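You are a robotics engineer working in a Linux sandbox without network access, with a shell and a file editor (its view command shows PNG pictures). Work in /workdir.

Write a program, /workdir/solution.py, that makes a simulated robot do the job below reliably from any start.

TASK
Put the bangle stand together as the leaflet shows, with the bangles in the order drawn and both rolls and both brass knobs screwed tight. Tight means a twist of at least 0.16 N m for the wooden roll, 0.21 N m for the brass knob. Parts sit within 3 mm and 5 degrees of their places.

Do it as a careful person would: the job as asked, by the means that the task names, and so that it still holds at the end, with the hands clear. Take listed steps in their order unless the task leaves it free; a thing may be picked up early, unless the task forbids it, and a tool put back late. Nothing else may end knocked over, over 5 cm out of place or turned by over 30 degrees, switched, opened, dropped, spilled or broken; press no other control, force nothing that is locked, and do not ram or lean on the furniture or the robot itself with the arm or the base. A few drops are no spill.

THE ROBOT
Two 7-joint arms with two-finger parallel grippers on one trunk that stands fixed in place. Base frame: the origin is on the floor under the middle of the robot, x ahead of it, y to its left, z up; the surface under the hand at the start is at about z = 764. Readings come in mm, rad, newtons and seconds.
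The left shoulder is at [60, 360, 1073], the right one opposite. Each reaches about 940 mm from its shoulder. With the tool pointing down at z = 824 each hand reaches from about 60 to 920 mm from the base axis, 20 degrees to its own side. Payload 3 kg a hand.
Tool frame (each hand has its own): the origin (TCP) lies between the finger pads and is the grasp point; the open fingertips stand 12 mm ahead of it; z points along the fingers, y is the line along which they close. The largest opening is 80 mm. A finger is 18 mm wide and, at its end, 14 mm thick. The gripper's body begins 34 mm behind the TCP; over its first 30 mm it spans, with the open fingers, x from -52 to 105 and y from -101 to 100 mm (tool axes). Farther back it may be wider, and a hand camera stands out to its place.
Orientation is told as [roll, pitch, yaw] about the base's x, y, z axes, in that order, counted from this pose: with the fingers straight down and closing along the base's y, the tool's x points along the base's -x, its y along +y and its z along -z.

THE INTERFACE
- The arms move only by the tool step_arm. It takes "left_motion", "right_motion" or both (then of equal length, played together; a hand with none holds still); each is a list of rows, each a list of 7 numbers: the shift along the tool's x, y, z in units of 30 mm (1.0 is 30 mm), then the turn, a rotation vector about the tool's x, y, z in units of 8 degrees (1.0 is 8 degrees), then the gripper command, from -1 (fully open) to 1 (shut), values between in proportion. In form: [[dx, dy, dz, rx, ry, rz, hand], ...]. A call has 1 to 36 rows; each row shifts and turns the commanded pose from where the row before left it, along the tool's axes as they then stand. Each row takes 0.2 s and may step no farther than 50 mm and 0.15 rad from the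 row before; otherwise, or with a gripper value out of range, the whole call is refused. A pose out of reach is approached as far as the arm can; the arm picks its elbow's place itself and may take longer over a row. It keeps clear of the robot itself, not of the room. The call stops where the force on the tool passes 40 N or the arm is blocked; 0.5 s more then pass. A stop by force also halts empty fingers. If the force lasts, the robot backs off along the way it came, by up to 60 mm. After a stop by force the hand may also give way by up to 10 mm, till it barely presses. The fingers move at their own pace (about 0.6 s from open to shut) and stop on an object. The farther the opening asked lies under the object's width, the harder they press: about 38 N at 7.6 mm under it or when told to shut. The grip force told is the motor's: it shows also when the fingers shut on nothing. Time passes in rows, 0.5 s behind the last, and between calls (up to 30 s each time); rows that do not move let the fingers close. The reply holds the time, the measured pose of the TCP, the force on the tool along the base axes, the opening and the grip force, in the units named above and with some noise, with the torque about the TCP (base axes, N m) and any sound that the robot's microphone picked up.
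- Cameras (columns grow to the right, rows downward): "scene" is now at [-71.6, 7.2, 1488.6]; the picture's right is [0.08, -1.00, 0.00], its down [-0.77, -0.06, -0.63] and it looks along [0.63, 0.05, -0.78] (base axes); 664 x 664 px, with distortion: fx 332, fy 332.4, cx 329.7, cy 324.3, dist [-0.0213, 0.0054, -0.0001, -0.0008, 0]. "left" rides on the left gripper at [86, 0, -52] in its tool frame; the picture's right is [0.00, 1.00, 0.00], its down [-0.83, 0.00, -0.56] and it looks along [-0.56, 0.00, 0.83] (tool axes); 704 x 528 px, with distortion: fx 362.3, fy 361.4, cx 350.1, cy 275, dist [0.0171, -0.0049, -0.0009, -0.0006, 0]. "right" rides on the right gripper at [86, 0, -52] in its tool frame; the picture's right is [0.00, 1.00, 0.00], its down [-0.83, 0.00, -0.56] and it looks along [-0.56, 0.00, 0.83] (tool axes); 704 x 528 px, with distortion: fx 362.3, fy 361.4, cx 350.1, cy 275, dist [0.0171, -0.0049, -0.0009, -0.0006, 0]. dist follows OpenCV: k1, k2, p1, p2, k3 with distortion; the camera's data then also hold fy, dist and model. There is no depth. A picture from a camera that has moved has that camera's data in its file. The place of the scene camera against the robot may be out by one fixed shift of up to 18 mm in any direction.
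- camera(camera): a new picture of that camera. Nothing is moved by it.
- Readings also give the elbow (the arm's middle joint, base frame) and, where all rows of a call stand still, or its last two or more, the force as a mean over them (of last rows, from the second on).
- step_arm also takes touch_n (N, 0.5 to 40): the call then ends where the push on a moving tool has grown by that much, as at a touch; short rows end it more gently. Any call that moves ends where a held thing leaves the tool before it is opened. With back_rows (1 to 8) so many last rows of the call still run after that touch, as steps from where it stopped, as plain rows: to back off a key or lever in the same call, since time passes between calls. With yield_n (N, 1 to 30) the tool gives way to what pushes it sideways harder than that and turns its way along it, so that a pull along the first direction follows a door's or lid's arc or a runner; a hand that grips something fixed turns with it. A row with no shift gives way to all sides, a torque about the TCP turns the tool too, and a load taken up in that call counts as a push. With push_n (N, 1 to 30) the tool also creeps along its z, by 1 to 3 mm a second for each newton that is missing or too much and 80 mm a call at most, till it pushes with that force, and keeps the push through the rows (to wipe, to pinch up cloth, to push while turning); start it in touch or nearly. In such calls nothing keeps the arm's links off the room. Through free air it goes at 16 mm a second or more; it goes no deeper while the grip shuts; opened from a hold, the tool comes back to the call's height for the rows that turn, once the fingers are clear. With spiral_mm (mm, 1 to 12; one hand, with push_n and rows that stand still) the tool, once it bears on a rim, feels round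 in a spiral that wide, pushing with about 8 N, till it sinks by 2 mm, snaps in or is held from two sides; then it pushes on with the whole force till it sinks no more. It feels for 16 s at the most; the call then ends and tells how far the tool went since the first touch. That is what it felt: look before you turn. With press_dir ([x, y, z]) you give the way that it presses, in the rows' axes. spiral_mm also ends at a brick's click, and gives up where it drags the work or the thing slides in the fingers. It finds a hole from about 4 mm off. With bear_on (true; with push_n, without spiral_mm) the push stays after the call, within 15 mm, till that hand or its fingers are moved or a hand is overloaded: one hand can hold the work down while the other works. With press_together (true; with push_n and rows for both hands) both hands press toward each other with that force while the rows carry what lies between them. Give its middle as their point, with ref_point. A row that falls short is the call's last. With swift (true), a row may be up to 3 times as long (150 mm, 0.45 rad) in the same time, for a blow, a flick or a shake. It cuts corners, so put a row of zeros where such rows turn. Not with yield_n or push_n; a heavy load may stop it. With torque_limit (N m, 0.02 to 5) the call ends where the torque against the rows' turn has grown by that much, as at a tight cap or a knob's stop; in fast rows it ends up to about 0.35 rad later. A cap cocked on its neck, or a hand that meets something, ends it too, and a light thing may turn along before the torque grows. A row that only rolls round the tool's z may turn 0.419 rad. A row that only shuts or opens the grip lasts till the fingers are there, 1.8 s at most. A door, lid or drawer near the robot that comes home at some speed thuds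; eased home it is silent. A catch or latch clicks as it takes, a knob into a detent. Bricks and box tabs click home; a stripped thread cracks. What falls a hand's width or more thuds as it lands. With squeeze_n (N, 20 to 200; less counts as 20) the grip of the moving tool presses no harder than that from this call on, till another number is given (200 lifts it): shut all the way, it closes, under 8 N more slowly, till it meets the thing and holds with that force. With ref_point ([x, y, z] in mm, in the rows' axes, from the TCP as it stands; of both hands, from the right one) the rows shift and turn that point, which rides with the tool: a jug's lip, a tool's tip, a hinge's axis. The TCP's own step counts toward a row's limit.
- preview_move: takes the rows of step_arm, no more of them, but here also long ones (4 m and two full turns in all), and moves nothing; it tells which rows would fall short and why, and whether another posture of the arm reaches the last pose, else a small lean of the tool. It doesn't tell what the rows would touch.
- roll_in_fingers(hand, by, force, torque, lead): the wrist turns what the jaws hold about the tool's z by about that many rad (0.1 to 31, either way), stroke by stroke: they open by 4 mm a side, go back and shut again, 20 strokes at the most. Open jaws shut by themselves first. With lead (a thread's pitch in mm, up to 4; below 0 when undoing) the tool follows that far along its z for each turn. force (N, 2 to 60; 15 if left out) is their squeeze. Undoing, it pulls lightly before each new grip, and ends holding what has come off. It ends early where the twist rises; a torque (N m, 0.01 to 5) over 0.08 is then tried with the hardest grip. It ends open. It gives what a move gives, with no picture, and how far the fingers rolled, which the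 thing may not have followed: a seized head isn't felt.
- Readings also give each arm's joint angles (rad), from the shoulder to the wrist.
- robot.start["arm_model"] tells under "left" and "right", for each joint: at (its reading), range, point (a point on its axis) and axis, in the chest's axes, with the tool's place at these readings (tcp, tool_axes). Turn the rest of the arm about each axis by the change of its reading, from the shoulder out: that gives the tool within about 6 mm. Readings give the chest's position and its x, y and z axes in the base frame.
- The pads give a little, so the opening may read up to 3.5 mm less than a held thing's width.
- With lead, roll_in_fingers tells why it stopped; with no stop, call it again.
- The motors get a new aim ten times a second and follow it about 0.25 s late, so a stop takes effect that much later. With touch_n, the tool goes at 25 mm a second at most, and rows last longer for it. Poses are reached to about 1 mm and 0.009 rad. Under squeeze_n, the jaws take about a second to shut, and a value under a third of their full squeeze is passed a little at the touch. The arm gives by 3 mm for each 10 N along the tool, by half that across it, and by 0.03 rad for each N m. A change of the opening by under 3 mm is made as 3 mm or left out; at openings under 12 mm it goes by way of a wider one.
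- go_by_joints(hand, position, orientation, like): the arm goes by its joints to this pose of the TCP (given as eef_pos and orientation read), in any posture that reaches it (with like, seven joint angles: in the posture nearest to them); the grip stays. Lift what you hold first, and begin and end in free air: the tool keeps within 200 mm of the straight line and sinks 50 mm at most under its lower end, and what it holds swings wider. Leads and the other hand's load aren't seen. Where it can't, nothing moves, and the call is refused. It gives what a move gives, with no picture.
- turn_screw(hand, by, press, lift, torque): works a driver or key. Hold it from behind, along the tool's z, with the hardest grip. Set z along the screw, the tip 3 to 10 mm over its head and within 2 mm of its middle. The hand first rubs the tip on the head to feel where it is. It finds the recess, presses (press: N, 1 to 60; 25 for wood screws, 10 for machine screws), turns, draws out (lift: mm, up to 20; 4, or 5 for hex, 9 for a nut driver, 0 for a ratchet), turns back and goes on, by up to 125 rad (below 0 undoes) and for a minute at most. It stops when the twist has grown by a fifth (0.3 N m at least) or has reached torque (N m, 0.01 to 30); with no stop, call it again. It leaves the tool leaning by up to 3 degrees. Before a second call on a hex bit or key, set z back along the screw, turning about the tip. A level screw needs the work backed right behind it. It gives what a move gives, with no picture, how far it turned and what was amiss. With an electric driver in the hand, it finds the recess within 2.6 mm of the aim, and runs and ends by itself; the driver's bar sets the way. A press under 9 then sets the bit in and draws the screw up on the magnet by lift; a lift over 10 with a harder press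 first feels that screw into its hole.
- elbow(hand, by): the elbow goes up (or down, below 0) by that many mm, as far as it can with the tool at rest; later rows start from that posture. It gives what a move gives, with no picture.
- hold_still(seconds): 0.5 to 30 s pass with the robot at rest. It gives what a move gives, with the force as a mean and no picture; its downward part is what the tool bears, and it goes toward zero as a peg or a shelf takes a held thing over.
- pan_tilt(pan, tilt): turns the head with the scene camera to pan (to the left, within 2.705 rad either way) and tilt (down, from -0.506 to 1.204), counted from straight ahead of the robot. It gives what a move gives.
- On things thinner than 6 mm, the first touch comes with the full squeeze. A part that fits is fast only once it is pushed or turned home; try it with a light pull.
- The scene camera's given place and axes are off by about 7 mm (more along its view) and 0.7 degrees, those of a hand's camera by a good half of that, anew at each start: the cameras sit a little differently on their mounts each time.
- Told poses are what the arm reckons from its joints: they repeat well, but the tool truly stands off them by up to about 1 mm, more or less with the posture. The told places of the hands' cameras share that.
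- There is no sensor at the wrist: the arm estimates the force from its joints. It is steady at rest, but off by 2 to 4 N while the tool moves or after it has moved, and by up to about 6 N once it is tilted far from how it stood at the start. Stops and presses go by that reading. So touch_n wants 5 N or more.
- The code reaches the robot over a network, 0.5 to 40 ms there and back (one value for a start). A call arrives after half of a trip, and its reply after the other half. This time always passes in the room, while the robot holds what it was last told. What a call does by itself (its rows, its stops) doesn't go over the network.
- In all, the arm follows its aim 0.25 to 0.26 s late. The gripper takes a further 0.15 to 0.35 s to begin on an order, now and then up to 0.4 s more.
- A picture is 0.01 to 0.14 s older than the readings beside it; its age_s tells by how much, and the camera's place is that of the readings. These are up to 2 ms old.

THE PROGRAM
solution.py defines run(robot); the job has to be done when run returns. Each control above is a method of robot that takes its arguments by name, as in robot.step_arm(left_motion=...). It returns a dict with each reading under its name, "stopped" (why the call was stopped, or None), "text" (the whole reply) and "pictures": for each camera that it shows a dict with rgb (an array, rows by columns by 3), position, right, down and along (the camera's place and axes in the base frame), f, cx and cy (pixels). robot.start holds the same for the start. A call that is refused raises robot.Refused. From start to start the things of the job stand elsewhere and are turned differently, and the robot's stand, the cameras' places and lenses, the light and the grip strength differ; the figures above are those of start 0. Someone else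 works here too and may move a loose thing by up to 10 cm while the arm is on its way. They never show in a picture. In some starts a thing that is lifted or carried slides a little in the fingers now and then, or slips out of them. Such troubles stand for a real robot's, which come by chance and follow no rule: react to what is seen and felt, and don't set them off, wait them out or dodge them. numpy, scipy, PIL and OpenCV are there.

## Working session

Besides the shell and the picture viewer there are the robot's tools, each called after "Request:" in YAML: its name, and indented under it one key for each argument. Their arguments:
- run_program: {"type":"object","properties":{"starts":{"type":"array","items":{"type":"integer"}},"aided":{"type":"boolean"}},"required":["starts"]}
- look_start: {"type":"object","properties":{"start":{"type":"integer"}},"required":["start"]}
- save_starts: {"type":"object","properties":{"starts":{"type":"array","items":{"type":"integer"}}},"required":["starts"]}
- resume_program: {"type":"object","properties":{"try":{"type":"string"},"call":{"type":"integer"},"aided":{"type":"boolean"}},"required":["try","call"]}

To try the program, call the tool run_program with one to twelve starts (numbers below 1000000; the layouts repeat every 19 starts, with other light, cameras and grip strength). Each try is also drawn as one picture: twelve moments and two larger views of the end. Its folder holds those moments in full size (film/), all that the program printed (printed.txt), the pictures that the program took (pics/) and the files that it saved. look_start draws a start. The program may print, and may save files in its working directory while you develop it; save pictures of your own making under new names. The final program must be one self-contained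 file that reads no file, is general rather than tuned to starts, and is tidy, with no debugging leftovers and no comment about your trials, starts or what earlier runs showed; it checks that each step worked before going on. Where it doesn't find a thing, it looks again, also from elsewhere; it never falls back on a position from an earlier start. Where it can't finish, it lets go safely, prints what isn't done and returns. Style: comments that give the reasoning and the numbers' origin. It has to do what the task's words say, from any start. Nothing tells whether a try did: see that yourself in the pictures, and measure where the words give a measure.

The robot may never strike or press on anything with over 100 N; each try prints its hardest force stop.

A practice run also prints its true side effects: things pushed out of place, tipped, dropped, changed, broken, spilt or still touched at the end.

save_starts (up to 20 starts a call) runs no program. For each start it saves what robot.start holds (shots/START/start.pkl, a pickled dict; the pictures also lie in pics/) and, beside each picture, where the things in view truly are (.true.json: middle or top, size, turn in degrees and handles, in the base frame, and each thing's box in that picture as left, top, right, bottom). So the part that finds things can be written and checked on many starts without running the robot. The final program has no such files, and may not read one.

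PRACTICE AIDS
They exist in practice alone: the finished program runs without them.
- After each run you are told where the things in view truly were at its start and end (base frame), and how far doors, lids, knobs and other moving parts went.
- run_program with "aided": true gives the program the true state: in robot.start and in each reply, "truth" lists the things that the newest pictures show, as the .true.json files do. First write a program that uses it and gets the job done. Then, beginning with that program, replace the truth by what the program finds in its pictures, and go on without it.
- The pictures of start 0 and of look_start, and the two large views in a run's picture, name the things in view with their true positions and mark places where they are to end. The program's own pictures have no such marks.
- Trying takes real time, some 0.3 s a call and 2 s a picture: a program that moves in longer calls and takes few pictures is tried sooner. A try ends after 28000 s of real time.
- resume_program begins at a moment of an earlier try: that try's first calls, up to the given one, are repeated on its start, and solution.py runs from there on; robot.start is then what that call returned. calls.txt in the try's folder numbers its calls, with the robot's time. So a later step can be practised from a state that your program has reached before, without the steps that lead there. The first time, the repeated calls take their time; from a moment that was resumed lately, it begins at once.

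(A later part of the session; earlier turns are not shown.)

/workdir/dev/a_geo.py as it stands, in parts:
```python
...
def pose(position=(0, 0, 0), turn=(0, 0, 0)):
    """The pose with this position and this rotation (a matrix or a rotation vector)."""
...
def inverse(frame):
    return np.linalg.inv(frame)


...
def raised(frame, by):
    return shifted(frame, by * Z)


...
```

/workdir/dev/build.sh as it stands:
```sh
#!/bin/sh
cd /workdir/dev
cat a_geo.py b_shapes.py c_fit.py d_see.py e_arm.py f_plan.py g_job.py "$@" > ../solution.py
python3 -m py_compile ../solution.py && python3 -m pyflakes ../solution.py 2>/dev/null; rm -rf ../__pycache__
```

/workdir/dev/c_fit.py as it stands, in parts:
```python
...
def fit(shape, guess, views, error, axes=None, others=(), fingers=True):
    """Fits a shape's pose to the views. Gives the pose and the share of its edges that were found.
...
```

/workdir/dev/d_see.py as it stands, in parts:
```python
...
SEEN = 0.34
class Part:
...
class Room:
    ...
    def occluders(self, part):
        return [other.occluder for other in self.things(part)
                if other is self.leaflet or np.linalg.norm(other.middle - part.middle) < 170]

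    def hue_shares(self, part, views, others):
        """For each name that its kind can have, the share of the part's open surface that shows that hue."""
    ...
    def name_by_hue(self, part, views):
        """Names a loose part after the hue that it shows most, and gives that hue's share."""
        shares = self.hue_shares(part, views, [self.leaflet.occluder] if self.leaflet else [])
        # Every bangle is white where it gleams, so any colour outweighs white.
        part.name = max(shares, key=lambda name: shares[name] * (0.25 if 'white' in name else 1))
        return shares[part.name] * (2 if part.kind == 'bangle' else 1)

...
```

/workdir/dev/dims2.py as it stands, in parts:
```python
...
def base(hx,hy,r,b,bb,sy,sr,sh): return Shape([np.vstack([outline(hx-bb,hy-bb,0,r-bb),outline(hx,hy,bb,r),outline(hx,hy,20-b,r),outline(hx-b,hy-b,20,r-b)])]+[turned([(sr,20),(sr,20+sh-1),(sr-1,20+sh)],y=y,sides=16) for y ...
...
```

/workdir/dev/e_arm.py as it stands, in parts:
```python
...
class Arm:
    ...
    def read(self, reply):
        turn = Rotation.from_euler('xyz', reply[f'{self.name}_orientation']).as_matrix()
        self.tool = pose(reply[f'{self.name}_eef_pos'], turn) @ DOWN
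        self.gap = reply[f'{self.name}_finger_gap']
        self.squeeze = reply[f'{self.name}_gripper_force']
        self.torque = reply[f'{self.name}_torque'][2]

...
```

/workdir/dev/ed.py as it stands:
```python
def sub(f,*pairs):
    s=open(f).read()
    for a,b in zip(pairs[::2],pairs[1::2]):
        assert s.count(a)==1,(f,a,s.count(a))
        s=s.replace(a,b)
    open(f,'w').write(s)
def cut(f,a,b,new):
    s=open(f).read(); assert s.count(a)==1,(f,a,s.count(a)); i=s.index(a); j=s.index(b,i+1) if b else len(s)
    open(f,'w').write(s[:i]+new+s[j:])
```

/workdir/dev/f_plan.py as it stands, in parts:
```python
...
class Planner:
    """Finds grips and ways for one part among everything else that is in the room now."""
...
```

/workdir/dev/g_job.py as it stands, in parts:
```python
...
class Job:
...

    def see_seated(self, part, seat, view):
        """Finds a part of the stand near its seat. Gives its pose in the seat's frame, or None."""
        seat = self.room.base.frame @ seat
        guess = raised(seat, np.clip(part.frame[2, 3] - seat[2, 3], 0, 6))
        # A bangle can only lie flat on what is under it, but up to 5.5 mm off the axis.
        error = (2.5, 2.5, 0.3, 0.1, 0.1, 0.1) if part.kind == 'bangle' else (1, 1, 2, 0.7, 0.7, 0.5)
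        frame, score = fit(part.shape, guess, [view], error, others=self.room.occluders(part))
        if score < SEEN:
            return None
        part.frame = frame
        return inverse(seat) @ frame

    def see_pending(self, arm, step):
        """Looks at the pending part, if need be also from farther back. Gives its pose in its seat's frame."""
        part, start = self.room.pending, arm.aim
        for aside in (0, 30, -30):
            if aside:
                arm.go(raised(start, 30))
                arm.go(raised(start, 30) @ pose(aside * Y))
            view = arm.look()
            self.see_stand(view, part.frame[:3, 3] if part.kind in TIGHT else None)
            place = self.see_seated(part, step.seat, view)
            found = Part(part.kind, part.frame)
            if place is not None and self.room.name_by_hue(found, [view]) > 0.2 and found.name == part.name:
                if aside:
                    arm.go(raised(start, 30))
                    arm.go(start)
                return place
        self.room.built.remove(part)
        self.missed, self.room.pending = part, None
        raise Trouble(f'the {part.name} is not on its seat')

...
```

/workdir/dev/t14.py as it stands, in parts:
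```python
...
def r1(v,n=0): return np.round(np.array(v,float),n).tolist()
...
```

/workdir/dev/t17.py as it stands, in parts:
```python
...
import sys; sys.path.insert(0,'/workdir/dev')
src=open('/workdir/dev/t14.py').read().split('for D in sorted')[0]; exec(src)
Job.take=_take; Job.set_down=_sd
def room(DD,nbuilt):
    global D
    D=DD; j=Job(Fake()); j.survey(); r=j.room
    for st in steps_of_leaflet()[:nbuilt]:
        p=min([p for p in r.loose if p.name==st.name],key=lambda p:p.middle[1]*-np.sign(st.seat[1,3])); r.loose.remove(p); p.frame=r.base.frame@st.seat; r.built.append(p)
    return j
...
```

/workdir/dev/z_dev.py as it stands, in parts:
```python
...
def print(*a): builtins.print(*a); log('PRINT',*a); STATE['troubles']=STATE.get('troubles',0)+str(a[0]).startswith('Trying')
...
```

```bash
cd /workdir/dev && export OMP_NUM_THREADS=1 OPENBLAS_NUM_THREADS=1 && python3 - <<'E'
from ed import *
cut('g_job.py','    def see_seated','    def see_pending','''    def see_seated(self, part, seat, view):
        """Finds a part of the stand near its seat. Gives its pose in the seat's frame, or None."""
        seat, others = self.room.base.frame @ seat, self.room.occluders(part)
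        guesses, error = [raised(seat, np.clip(part.frame[2, 3] - seat[2, 3], 0, 6))], (1, 1, 2, 0.7, 0.7, 0.5)
        if part.kind == 'bangle':
            # A bangle lies flat on what is under it, but up to 5.5 mm off the axis, where
            # the edges of the one below may be taken for its own.
            guesses = [seat @ pose(off) for off in (0 * X, 3.5 * X, -3.5 * X, 3.5 * Y, -3.5 * Y)]
            error = 2.5, 2.5, 0.3, 0.1, 0.1, 0.1
        found = []
        for guess in guesses:
            frame, score = fit(part.shape, guess, [view], error, others=others)
            share = self.room.hue_shares(Part(part.kind, frame), [view], others)[part.name]
            # The gleam on other things passes for white, by up to a third.
            if score > SEEN and share > (0.45 if 'white' in part.name else 0.2):
                found.append((score + share, frame))
        if not found:
            return None
        part.frame = max(found, key=lambda each: each[0])[1]
        return inverse(seat) @ part.frame

''')
sub('g_job.py','''            found = Part(part.kind, part.frame)
            if place is not None and self.room.name_by_hue(found, [view]) > 0.2 and found.name == part.name:
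''','''            if place is not None:
''','"""Looks at the pending part, if need be also from farther back. Gives its pose in its seat\'s frame."""','"""Looks at the pending part, if need be also from either side. Gives its pose in its seat\'s frame."""')
E
cat a_geo.py e_arm.py; cat t14.py
```

```text
"""Puts the bangle stand together: rolls, bangles, top bar, knobs.

Lengths are in mm, angles in rad unless a name says degrees. A pose is a 4 x 4 matrix.
"""
import collections
import functools
import heapq
import itertools

import cv2
import numpy as np
from scipy.ndimage import maximum_filter
from scipy.spatial import ConvexHull, cKDTree
from scipy.spatial.transform import Rotation

X, Y, Z = np.eye(3)
DEG = np.pi / 180


# ---------------------------------------------------------------- geometry

def pose(position=(0, 0, 0), turn=(0, 0, 0)):
    """The pose with this position and this rotation (a matrix or a rotation vector)."""
    result = np.eye(4)
    turn = np.asarray(turn, float)
    result[:3, :3] = turn if turn.ndim == 2 else cv2.Rodrigues(turn)[0]
    result[:3, 3] = position
    return result


def inverse(frame):
    return np.linalg.inv(frame)


def apply(frame, points):
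    return np.asarray(points, float) @ frame[:3, :3].T + frame[:3, 3]


def shifted(frame, by):
    return pose(frame[:3, 3] + by, frame[:3, :3])


def raised(frame, by):
    return shifted(frame, by * Z)


def spun(frame, angle, about=None):
    """The pose turned about the vertical through a point (its own origin if none is given)."""
    about = frame[:3, 3] if about is None else about
    return pose(about, angle * Z) @ shifted(frame, -about)


def unit(vector):
    return vector / (np.linalg.norm(vector) + 1e-12)


def rotation_vector(frame):
    return Rotation.from_matrix(frame[:3, :3]).as_rotvec()


def heading(vector):
    return np.arctan2(vector[1], vector[0])


def wrapped(angle):
    return (angle + np.pi) % (2 * np.pi) - np.pi


def lean(frame):
    """The angle between a part's own z and the vertical."""
    return np.arccos(np.clip(frame[2, 2], -1, 1))


def apart(a, b):
    """The level distance between two poses."""
    return np.linalg.norm(a[:2, 3] - b[:2, 3])


def mismatch(a, b):
    """The distance and the angle between two poses."""
    step = inverse(a) @ b
    return np.linalg.norm(step[:3, 3]), np.linalg.norm(rotation_vector(step))


def circle(radius, z, x=0, y=0, sides=48):
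    angle = np.linspace(0, 2 * np.pi, sides + 1)
    return np.c_[x + radius * np.cos(angle), y + radius * np.sin(angle), np.full(sides + 1, z)]


def turned(profile, x=0, y=0, sides=48):
    """The corners of a solid of revolution with the profile [(radius, z), ...]."""
    return np.vstack([circle(radius, z, x, y, sides) for radius, z in profile])


def outline(half_x, half_y, z, radius=0):
    """A closed rectangle, its corners rounded by the radius."""
    ring = circle(radius, z, sides=24)
    corners = [ring[6 * i:6 * i + (7 if radius else 1)] + [sx * (half_x - radius), sy * (half_y - radius), 0]
               for i, (sx, sy) in enumerate([(1, 1), (-1, 1), (-1, -1), (1, -1)])]
    return np.vstack(corners + [corners[0][:1]])


def box(xs, ys, zs):
    return np.array(list(itertools.product(xs, ys, zs)), float)


def along(lines, spacing):
    """Evenly spaced points on polylines, and the lines' directions there."""
    starts = np.vstack([line[:-1] for line in lines])
    steps = np.vstack([np.diff(line, axis=0) for line in lines])
    lengths = np.linalg.norm(steps, axis=1) + 1e-9
    ends = np.cumsum(lengths)
    marks = np.arange(spacing / 2, ends[-1], spacing)
    index = np.searchsorted(ends, marks)
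    directions = steps[index] / lengths[index, None]
    return starts[index] + directions * (marks - ends[index] + lengths[index])[:, None], directions


class Shape:
    """A thing as convex solids, whose silhouettes are edges in a picture, and further sharp lines.

    A ring has a bore (radius, height of its upper rim), through which one can look.
    """

    def __init__(self, solids, lines=(), bore=None):
        self.solids, self.lines, self.bore = solids, list(lines), bore
        self.faces = [np.unique(ConvexHull(solid).equations.round(5), axis=0) for solid in solids]
        self.corners = np.vstack(self.solids + self.lines)
        self.low, self.high = self.corners.min(0), self.corners.max(0)
        self.middle = (self.low + self.high) / 2

    def skin(self):
        """Points about 3 mm apart all over the surface."""
        random, points = np.random.default_rng(0), [self.corners]
        for solid in self.solids:
            for triangle in solid[ConvexHull(solid).simplices]:
                area = np.linalg.norm(np.cross(*(triangle[1:] - triangle[0]))) / 2
                points.append(random.dirichlet([0.7] * 3, int(area / 3) + 1) @ triangle)
        points = np.vstack(points)
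        return points[np.unique((points / 3).round(), axis=0, return_index=True)[1]]

    def core(self):
        """Points well inside the material, at which a picture shows the thing's colour."""
        if self.bore:
            return circle(self.bore[0] + 1.4, 0.7 * self.bore[1], sides=32)
        body = self.solids[0]
        return body.mean(0) + 0.6 * (self.skin[::len(self.skin) // 60] - body.mean(0))

    def edges(self, eye, spacing):
        """Points on the edges that an eye sees, and the edges' directions (all in the thing's frame)."""
        lines = list(self.lines)
        for solid in self.solids:
            rays = solid - eye
            ahead = (rays / np.linalg.norm(rays, axis=1, keepdims=True)).mean(0)
            flat = rays @ np.linalg.svd(ahead[None])[2][1:].T / np.maximum(rays @ ahead, 1)[:, None]
            rim = cv2.convexHull(np.float32(100 * flat), returnPoints=False)[:, 0]
            lines.append(solid[np.r_[rim, rim[0]]])
        points, directions = along(lines, spacing)
        shown = ~self.hides(points, eye, -0.25)
        return points[shown], directions[shown]

    def hides(self, points, eye, margin):
        """Which sight lines pass through the solids grown by the margin (all in the thing's frame)."""
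        hidden = np.zeros(len(points), bool)
        for faces in self.faces:
            outside = points @ faces[:, :3].T + faces[:, 3] - margin
            rate = (eye - points) @ faces[:, :3].T + 1e-9
            crossing = -outside / rate
            enter = np.where(rate < 0, crossing, 0).max(1).clip(0)
            hidden |= enter < np.where(rate > 0, crossing, 1).min(1)
        if self.bore:
            radius, top = self.bore
            at_rim = points + (eye - points) * ((top - points[:, 2]) / (eye[2] - points[:, 2]))[:, None]
            hidden &= np.maximum(np.hypot(*points.T[:2]), np.hypot(*at_rim.T[:2])) > radius + 0.05
        return hidden


# ---------------------------------------------------------------- the arms

DOWN = pose(turn=np.diag([-1, 1, -1]))


def pointing_down(position, yaw=0, pitch=0):
    """A pose of the tool. At yaw 0 its camera is on the robot's side; pitch raises the camera."""
    return pose(position, yaw * Z) @ pose(turn=pitch * Y) @ DOWN


def ramp(value, start, end):
    """A cost that is 0 up to the start and 1 at the end."""
    return max(0, (value - start) / (end - start)) ** 2


def opening_for(width):
    return min(80, width + 11)


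class Trouble(Exception):
    """A step did not work as it should."""


class Arm:
    def __init__(self, robot, name):
        self.robot, self.name = robot, name
        self.side = 1 if name == 'left' else -1
        self.shoulder = np.array([60, 360 * self.side, 1073])
        self.rest = pointing_down((330, 480 * self.side, 1080))
        self.read(robot.start)
        # Rows count from the commanded pose, which is not told; the aim keeps track of it.
        self.aim, self.opening = self.tool, 80
        self.mount = None
        # The part in the fingers, its pose in the tool's frame, and the grip that took it.
        self.held = self.hold = self.taken = None

    def read(self, reply):
        turn = Rotation.from_euler('xyz', reply[f'{self.name}_orientation']).as_matrix()
        self.tool = pose(reply[f'{self.name}_eef_pos'], turn) @ DOWN
        self.gap = reply[f'{self.name}_finger_gap']
        self.squeeze = reply[f'{self.name}_gripper_force']
        self.torque = reply[f'{self.name}_torque'][2]

    def split(self, tool):
        """A pose's swing from straight down, its yaw, and the wrist's roll from the middle of its range."""
        swing = np.arccos(np.clip(-tool[2, 2], -1, 1)) * unit(np.cross(-Z, tool[:3, 2]))
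        yaw = heading(pose(turn=-swing)[:3, :3] @ tool[:3, 1]) - np.pi / 2
        outward = unit((tool[:3, 3] - self.shoulder) * [1, 1, 0])
        # The last joint turns 2.86 rad either way from 45 degrees; a swing to the side uses some of that.
        middle = heading(outward) - self.side * 45 * DEG - 1.2 * swing @ outward
        return swing, middle + wrapped(yaw - middle), wrapped(yaw - middle)

    def upright(self, position, roll):
        """The pose straight down with the wrist rolled that far from the middle of its range."""
        return pointing_down(position, roll - self.split(pointing_down(position))[2])

    def strain(self, tool):
        """How awkward a pose is: 0 is easy, about 1 is near a limit. The lengths are the arm model's."""
        upper, fore, offset, hand = 327, 393, 88, 207
        z = tool[:3, 2]
        reach = tool[:3, 3] - hand * z - self.shoulder
        wrist = reach - offset * unit(reach - (reach @ z) * z)
        length = np.linalg.norm(wrist)
        if not 220 < length < 713:
            return np.inf
        # With the elbow up the forearm slopes down; the wrist bends back from it by 0.57 rad at most.
        slope = (np.arcsin(-wrist[2] / length) + 12 * DEG
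                 + np.arccos((length ** 2 + fore ** 2 - upper ** 2) / (2 * length * fore)))
        back = slope - np.arctan2(-z[2], z @ unit(wrist * [1, 1, 0]))
        roll = abs(self.split(tool)[2])
        if back > 0.5 or roll > 2.7:
            return np.inf
        return ramp(length, 640, 713) + ramp(back, -0.25, 0.4) + ramp(roll, 1.0, 2.7)

    def path(self, start, goal, step=40, turn=0.14):
        """Poses along the straight line to the goal, turning the way that the wrist allows."""
        a, b = [np.r_[tool[:3, 3], swing, yaw] for tool in (start, goal) for swing, yaw, _ in [self.split(tool)]]
        angle = np.hypot(np.linalg.norm((b - a)[3:6]), (b - a)[6])
        # Swing and yaw can add up to a little more than their hypotenuse, so the rows keep a reserve.
        if np.linalg.norm(a[3:6]) + np.linalg.norm(b[3:6]) > 0.1:
            angle *= 1.25
        count = int(max(np.linalg.norm((b - a)[:3]) / step, angle / turn)) + 1
        return [pose(v[:3], v[3:6]) @ pointing_down((0, 0, 0), v[6]) for v in np.linspace(a, b, count + 1)[1:]]

    def rows(self, poses):
        steps = [inverse(a) @ b for a, b in zip([self.aim, *poses], poses)]
        return {f'{self.name}_motion': [
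            np.r_[step[:3, 3] / 30, rotation_vector(step) / (8 * DEG), 1 - self.opening / 40].round(6).tolist()
            for step in steps]}

    def reaches(self, corners):
        """Asks the robot whether the arm can go from where it is through these poses."""
        poses = [each for a, b in zip([self.aim, *corners], corners) for each in self.path(a, b, 500, 0.8)]
        try:
            return 'fall short' not in self.robot.preview_move(**self.rows(poses))['text']
        except self.robot.Refused:
            return False

    def play(self, poses, **options):
        """Moves through the poses, one to a row. Gives the reason if the robot stopped early."""
        for first in range(0, len(poses), 36):
            batch = poses[first:first + 36]
            try:
                reply = self.robot.step_arm(**self.rows(batch), **options)
            except self.robot.Refused as refusal:
                raise Trouble(f'a move was refused ({refusal})')
            self.read(reply)
            self.aim = self.tool if reply['stopped'] or 'push_n' in options else batch[-1]
            # The squeeze drops for a moment when a part slides; only empty fingers get to the opening asked.
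            if self.held and self.gap < self.opening + 2:
                lost, self.held = self.held, None
                raise Trouble(f'the {lost.name} slipped out of the fingers')
            if reply['stopped']:
                return reply['stopped']
        return None

    def go(self, goal):
        """Moves through free air."""
        for _ in range(3):
            stop = self.play(self.path(self.aim, goal, 30 if self.held else 45))
            if stop:
                raise Trouble(f'the {self.name} arm was stopped on its way ({stop})')
            distance, angle = mismatch(self.tool, goal)
            if distance < 2 and angle < 0.015:
                return
            self.aim = self.tool
        if distance > 6 or angle > 0.05:
            raise Trouble(f'the {self.name} arm fell short of a pose')

    def settle(self, goal):
        """Goes to a near pose and adds what is still missing to the aim, as the joints stick by about 1 mm."""
        self.go(goal)
        for _ in range(4):
            distance, angle = mismatch(self.tool, goal)
            if apart(self.tool, goal) < 0.5 and distance < 1.2 and angle < 0.008:
                return
            # The joints jump a little as they come free, so two thirds of the error are enough.
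            missing = inverse(self.tool) @ goal
            self.play(self.path(self.aim, self.aim @ pose(0.65 * missing[:3, 3], 0.65 * rotation_vector(missing))))

    def lower(self, by):
        """Goes straight down, slowly, and stops at a touch. Gives the way that was left."""
        goal = raised(self.aim, -by)
        stop = self.play(self.path(self.aim, goal, 4), touch_n=8)
        return self.tool[2, 3] - goal[2, 3] if stop else 0

    def fingers(self, opening):
        self.opening = opening
        self.play([self.aim])

    def wait(self):
        self.play([self.aim] * 4)

    def holds(self, width):
        return self.squeeze > 4 and -4.5 < self.gap - width < 3

    def grip(self, width):
        """Closes the fingers with their full force; tells whether they have a thing of that width."""
        self.fingers(max(0, width - 12))
        if not self.holds(width):
            self.wait()
        return self.holds(width)

    def release(self, width):
        self.held = None
        self.fingers(opening_for(width))

    def raise_elbow(self):
        """Over many moves the elbow drifts to the side, until the shoulder's joints run out of range."""
        try:
            self.read(self.robot.elbow(hand=self.name, by=200))
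        except self.robot.Refused:
            return
        self.aim = self.tool

    def rolled(self, angle, step):
        """Poses that roll the tool about its own z: clockwise, seen from behind, for an angle above 0."""
        return [self.aim @ pose(turn=each * Z) for each in np.linspace(0, angle, int(abs(angle) / step) + 2)[1:]]

    def look(self):
        """A picture from the hand's camera, taken when the arm has come to rest."""
        self.play([self.aim])
        picture = self.robot.camera(camera=self.name)['pictures'][self.name]
        if self.mount is None:
            mount, score = true_mount(View(self.name, picture, self.tool @ CAMERA_MOUNT, self.tool, self.gap))
            if score < 0.55:
                raise Trouble(f'the {self.name} camera does not make out its fingers')
            self.mount = mount
        return View(self.name, picture, self.tool @ self.mount, self.tool, self.gap)
# offline planner test with an ideal robot and no pictures
from off import *
g=load('a_geo','b_shapes','c_fit','d_see','e_arm','f_plan','g_job'); globals().update({k:v for k,v in g.items() if not k.startswith('__')})
class Fake:
    class Refused(Exception): pass
    def __init__(s):
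        s.T={'left':pointing_down((620,248,1047)),'right':pointing_down((614,-240,1042))}; s.gap={'left':80,'right':80}; s.sq={'left':0,'right':0}; s.n=0; s.rows=0; s.start=s.rep()
    def rep(s,stop=None):
        r={'stopped':stop,'text':'ok'}
        for h,T in s.T.items():
            r[h+'_eef_pos']=T[:3,3]; r[h+'_orientation']=Rotation.from_matrix((T@inverse(DOWN))[:3,:3]).as_euler('xyz'); r[h+'_finger_gap']=s.gap[h]; r[h+'_gripper_force']=s.sq[h]; r[h+'_torque']=[0,0,0]
        return r
    def step_arm(s,**k):
        h='left' if 'left_motion' in k else 'right'; s.n+=1
        assert 1<=len(k[h+'_motion'])<=36
        for r in k[h+'_motion']:
            r=np.array(r); s.rows+=1
            assert np.linalg.norm(r[:3])*30<=50,r
            a=np.linalg.norm(r[3:6])*8*DEG
            assert a<=0.15 or (a<=0.419 and np.abs(r[:5]).max()<1e-9),r
            s.T[h]=s.T[h]@pose(r[:3]*30,r[3:6]*8*DEG); s.gap[h]=(1-r[6])*40
        return s.rep()
    def elbow(s,**k): return s.rep()
    def preview_move(s,**k): return {'text':'ok'}
def r1(v,n=0): return np.round(np.array(v,float),n).tolist()
def tool_s(arm,T):
    sw,yaw,roll=arm.split(T); return f"{arm.name[0]}{r1(T[:3,3])} sw{r1(sw[:2]/DEG,0)} roll{roll:.1f} st{arm.strain(T):.1f}"
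Arm.look=lambda s:None
Arm.holds=lambda s,p:True
_rd=Arm.read
def rd(s,r):
    _rd(s,r)
    if getattr(s,'held',None): s.gap=s.taken.width
Arm.read=rd
Job.inspect=lambda *a:None
Job.see_held=lambda *a:True
Job.see_stand=lambda *a:None
Job.tighten=lambda *a:None
Job.see_pending=lambda *a:np.eye(4)
Job.check_held=lambda *a:None
Job.feel_tip=lambda *a:None
Room.fit_finished=lambda *a:(None,0)
Job.see_seated=lambda *a:np.eye(4)
def survey(j):
    d=pickle.load(open(D+'/room.pk','rb')); r=j.room
    if r.board: raise SystemExit('trouble')
    for a in j.arms: a.go(a.rest)
    r.board,r.leaflet,r.base=[Part(k,d[k]) for k in('board','leaflet','base')]; r.clutter=d['clutter']; j.home=r.base.frame
    for k,n,f in d['loose']:
        p=Part(k,f); p.name=n; r.loose.append(p)
Job.survey=survey
_take=Job.take
def take(j,arm,part,tool):
    grip,tool=tool,tool.tool
    print('  take',part.name,r1(part.middle),f'L{lean(part.frame)/DEG:.0f}',tool_s(arm,tool),grip[2:4],f'cpu{time.process_time()-t0:.0f}'); _take(j,arm,part,grip)
Job.take=take
_sd=Job.set_down
def sd(j,arm,step,st):
    _sd(j,arm,step,st); p=j.room.loose[-1]; print('    set',r1(p.middle),f'L{lean(p.frame)/DEG:.0f}',tool_s(arm,raised(arm.tool,-HOVER)))
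Job.set_down=sd
def sl(j,arm,part,shift):
    print('  slide',r1(part.middle),r1(shift),tool_s(arm,raised(arm.tool,-HOVER)),f'cpu{time.process_time()-t0:.0f}'); part.frame=shifted(part.frame,shift)
Job.slide=sl
for D in sorted(glob.glob('/workdir/runs/01[56]_*'))[int(sys.argv[1]):int(sys.argv[2])]:
    print(D); t0=time.process_time(); f=Fake()
    try: Job(f).run()
    except SystemExit as e: print(e)
    print('calls',f.n,'rows',f.rows,f'cpu {time.process_time()-t0:.0f}',flush=True)
```

```bash
cd /workdir/dev && export OMP_NUM_THREADS=1 OPENBLAS_NUM_THREADS=1 && cat >> t14.py <<'E'
E
python3 - <<'E'
s=open('/workdir/dev/t14.py').read()
if 'detour' not in s:
    s=s.replace("for D in sorted(glob","""_dt=Planner.detour
def dt(p,arm,a,b):
    r=_dt(p,arm,a,b); B=inverse(p.room.base.frame)
    if r: print('    via',p.part.name,[r1((B@t)[:2,3]) for t in (a,*r,b)])
    return r
Planner.detour=dt
for D in sorted(glob""")
    open('/workdir/dev/t14.py','w').write(s)
E
(timeout 560 python3 t14.py 0 10 > /tmp/a.txt 2>&1 & timeout 560 python3 t14.py 10 20 > /tmp/b.txt 2>&1; wait); cat /tmp/a.txt /tmp/b.txt | grep -v -e '  take' -e '    set' -e via | cut -c1-150; grep -c via /tmp/a.txt /tmp/b.txt; grep via /tmp/a.txt | head -30
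```

```text
/workdir/runs/015_start190
calls 278 rows 1499 cpu 43
/workdir/runs/015_start191
calls 263 rows 1436 cpu 26
/workdir/runs/015_start192
calls 260 rows 1473 cpu 25
/workdir/runs/015_start193
calls 267 rows 1409 cpu 31
/workdir/runs/015_start194
calls 260 rows 1476 cpu 25
/workdir/runs/015_start195
calls 290 rows 1569 cpu 39
/workdir/runs/015_start196
calls 288 rows 1522 cpu 49
/workdir/runs/015_start197
calls 286 rows 1542 cpu 62
/workdir/runs/015_start198
calls 310 rows 1710 cpu 46
/workdir/runs/015_start199
calls 291 rows 1564 cpu 48
/workdir/runs/015_start200
  slide [814.0, -24.0, 779.0] [-22.0, -56.0, 0.0] r[820.0, -100.0, 801.0] sw[-7.0, -13.0] roll1.3 st0.5 cpu67
calls 283 rows 1604 cpu 74
/workdir/runs/015_start201
  slide [813.0, -26.0, 779.0] [-22.0, -56.0, 0.0] r[819.0, -101.0, 801.0] sw[-7.0, -13.0] roll1.3 st0.4 cpu63
calls 292 rows 1645 cpu 70
/workdir/runs/016_start202
calls 271 rows 1508 cpu 31
/workdir/runs/016_start203
  slide [713.0, -101.0, 778.0] [-47.0, -38.0, 0.0] r[713.0, -101.0, 798.0] sw[0.0, -0.0] roll-1.2 st0.0 cpu52
calls 256 rows 1337 cpu 55
/workdir/runs/016_start204
calls 293 rows 1582 cpu 59
/workdir/runs/016_start205
calls 273 rows 1496 cpu 36
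/workdir/runs/016_start206
calls 256 rows 1441 cpu 26
/workdir/runs/016_start207
calls 288 rows 1550 cpu 47
/workdir/runs/016_start208
calls 265 rows 1376 cpu 23
/tmp/a.txt:56
/tmp/b.txt:52
    via roll [[139.0, 189.0], [100.0, 160.0], [-100.0, 160.0], [-101.0, -174.0]]
    via roll [[170.0, 165.0], [100.0, 160.0], [-27.0, -36.0]]
    via red bangle [[15.0, -179.0], [-100.0, -160.0], [-100.0, 58.0], [8.0, 57.0]]
    via blue bangle [[15.0, 181.0], [-100.0, 160.0], [-100.0, -58.0], [8.0, -57.0]]
    via green bangle [[-37.0, -291.0], [-100.0, -58.0], [-100.0, 58.0], [-8.0, 59.0]]
    via purple bangle [[20.0, 275.0], [-100.0, 58.0], [-100.0, -58.0], [8.0, -57.0]]
    via red bangle [[16.0, -181.0], [-100.0, -160.0], [-100.0, 58.0], [-8.0, 56.0]]
    via blue bangle [[19.0, 180.0], [100.0, 160.0], [100.0, 58.0], [8.0, -57.0]]
    via green bangle [[-30.0, -322.0], [-100.0, -160.0], [-100.0, 58.0], [8.0, 57.0]]
    via purple bangle [[25.0, 276.0], [-100.0, 58.0], [-100.0, -58.0], [8.0, -57.0]]
    via roll [[170.0, 120.0], [100.0, 58.0], [27.0, 35.0]]
    via red bangle [[15.0, -180.0], [-100.0, -160.0], [-100.0, 58.0], [8.0, 57.0]]
    via blue bangle [[15.0, 181.0], [-100.0, 160.0], [-100.0, -58.0], [8.0, -57.0]]
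    via green bangle [[-127.0, -323.0], [-100.0, -58.0], [-100.0, 58.0], [-8.0, 59.0]]
    via purple bangle [[20.0, 276.0], [-100.0, 58.0], [-100.0, -58.0], [8.0, -57.0]]
    via roll [[172.0, 234.0], [100.0, 160.0], [-99.0, 186.0]]
    via red bangle [[14.0, -180.0], [-100.0, -160.0], [-100.0, 58.0], [-8.0, 56.0]]
    via blue bangle [[16.0, 180.0], [-100.0, 160.0], [-100.0, -58.0], [8.0, -57.0]]
    via green bangle [[-132.0, -351.0], [-100.0, 58.0], [-8.0, 59.0]]
    via purple bangle [[21.0, 276.0], [-100.0, 58.0], [-100.0, -58.0], [8.0, -57.0]]
    via roll [[141.0, 90.0], [100.0, 58.0], [25.0, 33.0]]
    via red bangle [[15.0, -180.0], [-100.0, -160.0], [-100.0, 58.0], [8.0, 57.0]]
    via blue bangle [[15.0, 180.0], [-100.0, 160.0], [-100.0, -58.0], [-8.0, -56.0]]
    via green bangle [[-68.0, -334.0], [-100.0, 58.0], [-8.0, 59.0]]
    via purple bangle [[20.0, 275.0], [100.0, 58.0], [100.0, -58.0], [8.0, -58.0]]
    via roll [[155.0, 329.0], [100.0, 160.0], [-29.0, 78.0]]
    via roll [[34.0, -286.0], [100.0, -160.0], [12.0, -91.0]]
    via red bangle [[15.0, -181.0], [-100.0, -160.0], [-100.0, 58.0], [8.0, 57.0]]
    via blue bangle [[16.0, 176.0], [-100.0, 160.0], [-100.0, -58.0], [8.0, -57.0]]
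    via green bangle [[-186.0, -229.0], [-100.0, 58.0], [-8.0, 59.0]]
```

```bash
cd /workdir/dev && ./build.sh z_dev.py && wc -l ../solution.py
```

```text
1917 ../solution.py
```

Request:
run_program:
  starts: [228,234,235,239]
  aided: true

```text
start 228: the program ran to its end; ended at 1335 s after 981 calls; force stops 0; side effects: none; picture: runs/023_start228/film.png
truly, at the start (base frame, mm): bangle stand base middle [595.0, 70.0, 789.0], turned -90.0 degrees; top bar middle [715.0, 70.0, 779.0], turned -90.0 degrees; red bangle middle [610.0, -110.0, 780.0], turned -90.0 degrees; yellow bangle middle [520.0, 345.0, 780.0], turned -90.0 degrees; green bangle middle [559.0, -221.0, 780.0], turned -29.0 degrees; blue bangle middle [610.0, 250.0, 780.0], turned -90.0 degrees; white bangle middle [444.0, -228.0, 777.0], turned 134.0 degrees; purple bangle middle [615.0, 345.0, 780.0], turned -90.0 degrees; wooden roll middle [726.0, 260.0, 794.0], turned 176.0 degrees; wooden roll middle [750.0, -106.0, 794.0], turned -174.0 degrees; brass knob middle [705.0, 320.0, 783.0], turned -90.0 degrees; brass knob middle [705.0, -180.0, 783.0], turned -90.0 degrees; bangle stand kit board middle [630.0, 70.0, 768.0], turned -90.0 degrees; rubber mallet middle [710.0, -400.0, 793.0], turned 6.0 degrees; bangle stand leaflet middle [946.0, 186.0, 897.0], turned -96.0 degrees; right tool box catch middle [688.0, -577.0, 896.0], turned to 0.0 degrees (shut 0.0, open 100.0)
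truly, at the end (base frame, mm): bangle stand base middle [601.0, 73.0, 789.0], turned -90.0 degrees; top bar middle [602.0, 74.0, 865.0], turned -90.0 degrees; red bangle middle [601.0, 130.0, 800.0], turned -19.0 degrees; yellow bangle middle [601.0, 130.0, 814.0], turned -159.0 degrees; green bangle middle [601.0, 130.0, 828.0], turned 59.0 degrees; blue bangle middle [602.0, 14.0, 800.0], turned -103.0 degrees; white bangle middle [601.0, 15.0, 814.0], turned -134.0 degrees; purple bangle middle [601.0, 15.0, 828.0], turned -166.0 degrees; wooden roll middle [601.0, 131.0, 838.0], turned 53.0 degrees; wooden roll middle [602.0, 15.0, 838.0], turned -96.0 degrees; brass knob middle [601.0, 131.0, 882.0], turned 55.0 degrees; brass knob middle [602.0, 15.0, 882.0], turned 111.0 degrees; yellow t-shirt middle [426.0, -578.0, 775.0], its own corners (two of the hem, then the upper outer ends) [[536.0, -550.0, 777.0], [535.0, -625.0, 772.0], [456.0, -644.0, 773.0], [456.0, -514.0, 775.0]], the middle of its top edge [538.0, -573.0, 773.0], 29% lying open; right tool box catch middle [688.0, -577.0, 896.0], turned to 0.0 degrees (shut 0.0, open 100.0)
truly, parts that move: right tool box catch turns from 0 (shut) to 100 (open) degrees: 0 at the start, 0 to 0 on the way, 0 at the end
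Trying again, as the roll is not where it was.
The left roll took a twist of 0.47 N m.
The right roll took a twist of 0.28 N m.
The left knob took a twist of 0.43 N m.
The right knob took a twist of 0.34 N m.
Trying again, as the left arm fell short of a pose.

start 234: the program ran to its end; ended at 1747 s after 1335 calls; force stops 0; side effects: none; picture: runs/023_start234/film.png
truly, at the start (base frame, mm): bangle stand base middle [595.0, 20.0, 789.0], turned -90.0 degrees; top bar middle [785.0, 204.0, 779.0], turned 84.0 degrees; red bangle middle [610.0, -160.0, 780.0], turned -90.0 degrees; yellow bangle middle [520.0, 295.0, 780.0], turned -90.0 degrees; green bangle middle [559.0, -267.0, 780.0], turned 111.0 degrees; blue bangle middle [610.0, 200.0, 780.0], turned -90.0 degrees; white bangle middle [493.0, -142.0, 780.0], turned 100.0 degrees; purple bangle middle [615.0, 295.0, 780.0], turned -90.0 degrees; wooden roll middle [774.0, 26.0, 794.0], turned -41.0 degrees; wooden roll middle [693.0, -5.0, 794.0], turned 116.0 degrees; brass knob middle [705.0, 270.0, 783.0], turned -90.0 degrees; brass knob middle [705.0, -230.0, 783.0], turned -90.0 degrees; rubber mallet middle [710.0, -450.0, 793.0], turned 6.0 degrees; right tool box catch middle [688.0, -627.0, 896.0], turned to 0.0 degrees (shut 0.0, open 100.0); bangle stand kit board middle [630.0, 20.0, 768.0], turned -90.0 degrees; tape measure middle [970.0, -175.0, 797.0], turned -60.0 degrees
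truly, at the end (base frame, mm): bangle stand base middle [599.0, 24.0, 789.0], turned -94.0 degrees; top bar middle [599.0, 24.0, 865.0], turned 85.0 degrees; red bangle middle [603.0, 82.0, 800.0], turned -141.0 degrees; yellow bangle middle [604.0, 82.0, 814.0], turned -165.0 degrees; green bangle middle [604.0, 82.0, 828.0], turned 117.0 degrees; blue bangle middle [595.0, -33.0, 800.0], turned -178.0 degrees; white bangle middle [595.0, -34.0, 814.0], turned 164.0 degrees; purple bangle middle [595.0, -34.0, 828.0], turned -173.0 degrees; wooden roll middle [603.0, 82.0, 838.0], turned -143.0 degrees; wooden roll middle [595.0, -34.0, 838.0], turned 55.0 degrees; brass knob middle [603.0, 82.0, 882.0], turned 41.0 degrees; brass knob middle [595.0, -34.0, 882.0], turned 114.0 degrees; yellow t-shirt middle [426.0, -628.0, 775.0], its own corners (two of the hem, then the upper outer ends) [[536.0, -600.0, 777.0], [535.0, -675.0, 772.0], [456.0, -694.0, 773.0], [456.0, -564.0, 775.0]], the middle of its top edge [538.0, -623.0, 773.0], 29% lying open; right tool box catch middle [688.0, -627.0, 896.0], turned to 0.0 degrees (shut 0.0, open 100.0)
truly, parts that move: right tool box catch turns from 0 (shut) to 100 (open) degrees: 0 at the start, 0 to 0 on the way, 0 at the end
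The left roll took a twist of 0.42 N m.
The right roll took a twist of 0.29 N m.
Trying again, as the fingers did not get the blue bangle.
Trying again, as the knob does not get tight.
The left knob took a twist of 0.34 N m.
The right knob took a twist of 0.46 N m.

start 235: the program ran to its end; ended at 1646 s after 1251 calls; force stops 0; side effects: none; picture: runs/023_start235/film.png
truly, at the start (base frame, mm): bangle stand base middle [594.0, -73.0, 789.0], turned -89.0 degrees; top bar middle [737.0, -104.0, 779.0], turned 49.0 degrees; red bangle middle [613.0, -252.0, 780.0], turned -89.0 degrees; yellow bangle middle [513.0, 201.0, 780.0], turned -89.0 degrees; green bangle middle [530.0, -379.0, 780.0], turned -168.0 degrees; blue bangle middle [605.0, 108.0, 780.0], turned -89.0 degrees; white bangle middle [484.0, -250.0, 780.0], turned -103.0 degrees; purple bangle middle [608.0, 203.0, 780.0], turned -89.0 degrees; wooden roll middle [709.0, 49.0, 794.0], turned -141.0 degrees; wooden roll middle [769.0, -259.0, 794.0], turned -13.0 degrees; brass knob middle [698.0, 180.0, 783.0], turned -89.0 degrees; brass knob middle [709.0, -320.0, 783.0], turned -89.0 degrees; rubber mallet middle [710.0, -550.0, 793.0], turned 6.0 degrees; right tool box catch middle [688.0, -727.0, 896.0], turned to 0.0 degrees (shut 0.0, open 100.0); bangle stand kit board middle [629.0, -72.0, 768.0], turned -89.0 degrees; bangle stand leaflet middle [928.0, 19.0, 897.0], turned -88.0 degrees
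truly, at the end (base frame, mm): bangle stand base middle [596.0, -74.0, 789.0], turned -88.0 degrees; top bar middle [596.0, -74.0, 865.0], turned 92.0 degrees; red bangle middle [594.0, -16.0, 800.0], turned -132.0 degrees; yellow bangle middle [594.0, -17.0, 814.0], turned -155.0 degrees; green bangle middle [594.0, -17.0, 828.0], turned -78.0 degrees; blue bangle middle [598.0, -131.0, 800.0], turned -67.0 degrees; white bangle middle [598.0, -132.0, 814.0], turned -39.0 degrees; purple bangle middle [598.0, -132.0, 828.0], turned -179.0 degrees; wooden roll middle [594.0, -16.0, 838.0], turned -137.0 degrees; wooden roll middle [598.0, -132.0, 838.0], turned -17.0 degrees; brass knob middle [594.0, -16.0, 882.0], turned -42.0 degrees; brass knob middle [598.0, -132.0, 882.0], turned 100.0 degrees; yellow t-shirt middle [426.0, -728.0, 775.0], its own corners (two of the hem, then the upper outer ends) [[536.0, -700.0, 777.0], [535.0, -775.0, 772.0], [456.0, -794.0, 773.0], [455.0, -664.0, 775.0]], the middle of its top edge [538.0, -723.0, 773.0], 29% lying open
truly, parts that move: right tool box catch turns from 0 (shut) to 100 (open) degrees: 0 at the start, 0 to 0 on the way, 0 at the end
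The left roll took a twist of 0.41 N m.
The right roll took a twist of 0.31 N m.
Trying again, as the fingers did not get the yellow bangle.
The left knob took a twist of 0.40 N m.
The right knob took a twist of 0.41 N m.

start 239: the program ran to its end; ended at 1786 s after 1325 calls; force stops 0; side effects: none; picture: runs/023_start239/film.png
truly, at the start (base frame, mm): bangle stand base middle [692.0, -28.0, 789.0], turned -89.0 degrees; top bar middle [812.0, -26.0, 779.0], turned -89.0 degrees; red bangle middle [711.0, -208.0, 780.0], turned -89.0 degrees; yellow bangle middle [611.0, 245.0, 780.0], turned -89.0 degrees; green bangle middle [538.0, -177.0, 776.0], turned 87.0 degrees; blue bangle middle [703.0, 152.0, 780.0], turned -89.0 degrees; white bangle middle [544.0, -286.0, 777.0], turned -78.0 degrees; purple bangle middle [706.0, 247.0, 780.0], turned -89.0 degrees; wooden roll middle [880.0, 109.0, 794.0], turned -33.0 degrees; wooden roll middle [845.0, -188.0, 794.0], turned -122.0 degrees; brass knob middle [797.0, 224.0, 783.0], turned -89.0 degrees; brass knob middle [808.0, -276.0, 783.0], turned -89.0 degrees; bangle stand kit board middle [727.0, -28.0, 768.0], turned -89.0 degrees
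truly, at the end (base frame, mm): bangle stand base middle [690.0, -27.0, 789.0], turned -86.0 degrees; top bar middle [690.0, -27.0, 865.0], turned -87.0 degrees; red bangle middle [686.0, 31.0, 800.0], turned -49.0 degrees; yellow bangle middle [686.0, 30.0, 814.0], turned -155.0 degrees; green bangle middle [686.0, 31.0, 828.0], turned -165.0 degrees; blue bangle middle [694.0, -84.0, 800.0], turned -137.0 degrees; white bangle middle [694.0, -84.0, 814.0], turned -6.0 degrees; purple bangle middle [693.0, -84.0, 828.0], turned -168.0 degrees; wooden roll middle [686.0, 31.0, 838.0], turned -122.0 degrees; wooden roll middle [694.0, -85.0, 838.0], turned 179.0 degrees; brass knob middle [686.0, 31.0, 882.0], turned -33.0 degrees; brass knob middle [694.0, -85.0, 882.0], turned 97.0 degrees; yellow t-shirt middle [526.0, -678.0, 775.0], its own corners (two of the hem, then the upper outer ends) [[636.0, -650.0, 777.0], [635.0, -725.0, 772.0], [556.0, -744.0, 773.0], [555.0, -614.0, 775.0]], the middle of its top edge [638.0, -673.0, 773.0], 29% lying open
truly, parts that move: right tool box catch turns from 0 (shut) to 100 (open) degrees: 0 at the start, 0 to 0 on the way, 0 at the end
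The left roll took a twist of 0.29 N m.
Trying again, as the roll slipped out of the fingers.
The right roll took a twist of 0.35 N m.
The left knob took a twist of 0.34 N m.
Trying again, as the knob does not get tight.
The right knob took a twist of 0.32 N m.
```

```bash
cd /workdir/runs; grep -n PRINT 023_*/log.txt | cut -c1-140; echo; awk '/STEP knob left/{f=1} f' 023_start234/log.txt | grep -E 'STEP|ONSTAND|TWIST|CAMEDOWN|FELT|PRINT|DONE' | head -60 | cut -c1-200
```

```text
023_start228/log.txt:36:[28 69] PRINT Trying again, as the roll is not where it was.
023_start228/log.txt:231:[165 276] PRINT The left roll took a twist of 0.47 N m.
023_start228/log.txt:416:[292 457] PRINT The right roll took a twist of 0.28 N m.
023_start228/log.txt:1192:[742 1001] PRINT The left knob took a twist of 0.43 N m.
023_start228/log.txt:1400:[867 1176] PRINT The right knob took a twist of 0.34 N m.
023_start228/log.txt:1471:[915 1239] PRINT Trying again, as the left arm fell short of a pose.
023_start234/log.txt:241:[163 249] PRINT The left roll took a twist of 0.42 N m.
023_start234/log.txt:494:[334 477] PRINT The right roll took a twist of 0.29 N m.
023_start234/log.txt:579:[382 532] PRINT Trying again, as the fingers did not get the blue bangle.
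023_start234/log.txt:1490:[932 1237] PRINT Trying again, as the knob does not get tight.
023_start234/log.txt:1715:[1083 1423] PRINT The left knob took a twist of 0.34 N m.
023_start234/log.txt:1980:[1244 1634] PRINT The right knob took a twist of 0.46 N m.
023_start235/log.txt:258:[183 281] PRINT The left roll took a twist of 0.41 N m.
023_start235/log.txt:571:[400 570] PRINT The right roll took a twist of 0.31 N m.
023_start235/log.txt:710:[473 649] PRINT Trying again, as the fingers did not get the yellow bangle.
023_start235/log.txt:1548:[995 1312] PRINT The left knob took a twist of 0.40 N m.
023_start235/log.txt:1827:[1164 1533] PRINT The right knob took a twist of 0.41 N m.
023_start239/log.txt:237:[167 255] PRINT The left roll took a twist of 0.29 N m.
023_start239/log.txt:286:[202 306] PRINT Trying again, as the roll slipped out of the fingers.
023_start239/log.txt:445:[312 484] PRINT The right roll took a twist of 0.35 N m.
023_start239/log.txt:1340:[848 1163] PRINT The left knob took a twist of 0.34 N m.
023_start239/log.txt:1828:[1136 1534] PRINT Trying again, as the knob does not get tight.
023_start239/log.txt:1977:[1237 1674] PRINT The right knob took a twist of 0.32 N m.

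[644 854] STEP knob left real 2247
[667 881]  FELT -0.1
[672 885]  CAMEDOWN sunk 3.8 aim (0, 0) xy [-0.0, 0.3] knob@[601.4, 78.7, 887.7] lean0.4 err[0.4, 0.7, -1.3] tilt0 yaw52.0 | roll@[601.6, 78.4, 836.4] lean0.1 err[0.6, 0.4, -1.6] tilt0 yaw-141.0
[679 899]  ONSTAND knob [0.8, 0.9, 6.1] lean0.2 screwed4.31
[689 912]  ONSTAND knob [0.6, 0.3, 5.7] lean0.3 screwed8.71
[699 927]  ONSTAND knob [0.5, 0.5, 5.0] lean0.3 screwed13.10
[708 942]  ONSTAND knob [0.8, 0.5, 3.8] lean0.3 screwed17.49
[717 955]  ONSTAND knob [0.5, 0.4, 3.1] lean0.3 screwed21.88
[727 969]  ONSTAND knob [0.6, 0.4, 2.1] lean0.3 screwed26.28
[736 982]  ONSTAND knob [0.8, 0.2, 1.4] lean0.2 screwed30.66
[745 995]  ONSTAND knob [0.6, -0.4, 1.1] lean0.3 screwed35.05
[755 1010]  ONSTAND knob [0.0, 0.7, 0.1] lean0.1 screwed37.74
[767 1026]  TWIST 0.26 zero 0.07
[772 1030]  ONSTAND knob [0.4, 0.4, 0.5] lean0.3 screwed37.98
[780 1041]  ONSTAND knob [-0.9, -0.4, -0.2] lean0.1 screwed38.36
[792 1058]  TWIST 0.30 zero 0.05
[797 1061]  ONSTAND knob [0.3, 0.3, 0.5] lean0.2 screwed38.60
[806 1074]  ONSTAND knob [0.4, 0.5, 0.4] lean0.2 screwed39.23
[818 1090]  TWIST 0.20 zero 0.1
[823 1093]  ONSTAND knob [0.5, 0.7, 0.3] lean0.2 screwed39.47
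[832 1111]  ONSTAND knob [0.7, 0.1, 0.1] lean0.3 screwed40.54
[844 1128]  TWIST 0.20 zero 0.03
[849 1131]  ONSTAND knob [0.3, -0.2, -0.0] lean0.0 screwed40.78
[858 1142]  ONSTAND knob [-0.4, -0.2, -0.4] lean0.2 screwed41.25
[870 1158]  TWIST 0.29 zero 0.03
[875 1161]  ONSTAND knob [0.7, 0.3, 0.7] lean0.2 screwed41.49
[884 1176]  ONSTAND knob [-1.1, 0.1, -0.2] lean0.1 screwed42.47
[896 1193]  TWIST 0.06 zero -0.09
[901 1196]  ONSTAND knob [0.4, 0.5, 0.4] lean0.2 screwed42.71
[909 1204]  ONSTAND knob [0.3, -0.0, 0.9] lean0.3 screwed42.83
[921 1221]  TWIST 0.06 zero -0.01
[926 1224]  ONSTAND knob [0.1, -0.3, -0.2] lean0.2 screwed43.07
[932 1237] PRINT Trying again, as the knob does not get tight.
[952 1262] STEP knob left real 4347
[957 1281]  ONSTAND knob [-0.1, 0.0, -0.7] lean0.1 screwed43.78
[965 1289]  ONSTAND knob [-0.4, -0.1, 0.2] lean0.2 screwed43.89
[977 1305]  TWIST 0.07 zero -0.03
[982 1308]  ONSTAND knob [0.5, 0.8, 0.0] lean0.2 screwed44.13
[991 1316]  ONSTAND knob [-0.5, -0.5, 0.3] lean0.3 screwed44.23
[1003 1333]  TWIST 0.15 zero -0.01
[1008 1336]  ONSTAND knob [0.4, 0.8, 0.3] lean0.3 screwed44.47
[1016 1344]  ONSTAND knob [0.7, 0.1, 0.6] lean0.2 screwed44.60
[1028 1360]  TWIST 0.15 zero -0.05
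[1033 1363]  ONSTAND knob [0.5, -1.1, -1.9] lean0.3 screwed44.84
[1042 1377]  ONSTAND knob [0.3, 0.3, 0.4] lean0.4 screwed45.60
[1054 1393]  TWIST 0.16 zero 0.0
[1059 1397]  ONSTAND knob [0.0, 0.9, -0.4] lean0.2 screwed45.84
[1067 1404]  ONSTAND knob [0.6, 0.4, 0.5] lean0.3 screwed45.91
[1079 1421]  TWIST 0.34 zero 0.05
[1083 1423]  ONSTAND knob [-1.0, -0.7, -0.2] lean0.1 screwed46.15
[1083 1423] PRINT The left knob took a twist of 0.34 N m.
[1083 1423] DONE base@[593.6, 16.6, 788.2] lean0.1 err[-0.4, -0.4, -0.8] tilt0 yaw-95.0 | knob@[598.3, 74.3, 880.9] lean0.1 err[0.3, -0.7, -1.1] tilt0 yaw40.0
[1083 1423] STEP knob right real 5176
[1106 1456]  FELT -0.7
[1114 1462]  CAMEDOWN sunk 3.5 aim (0, 0) xy [-0.2, 0.3] knob@[589.3, -40.6, 888.7] lean0.3 err[-0.7, 0.4, -0.3] tilt0 yaw111.0 | roll@[589.3, -40.2, 837.0] lean0.0 err[-0.7, 0.8, -1.0] tilt0 yaw55.0
[1121 1475]  ONSTAND knob [-0.1, -0.2, 7.1] lean0.4 screwed4.31
[1130 1490]  ONSTAND knob [-0.1, -0.1, 6.2] lean0.4 screwed8.70
[1139 1502]  ONSTAND knob [0.0, -0.0, 5.7] lean0.4 screwed13.09
[1148 1515]  ONSTAND knob [0.2, 0.2, 4.9] lean0.4 screwed17.49
[1157 1528]  ONSTAND knob [0.2, 0.1, 4.1] lean0.4 screwed21.87
```

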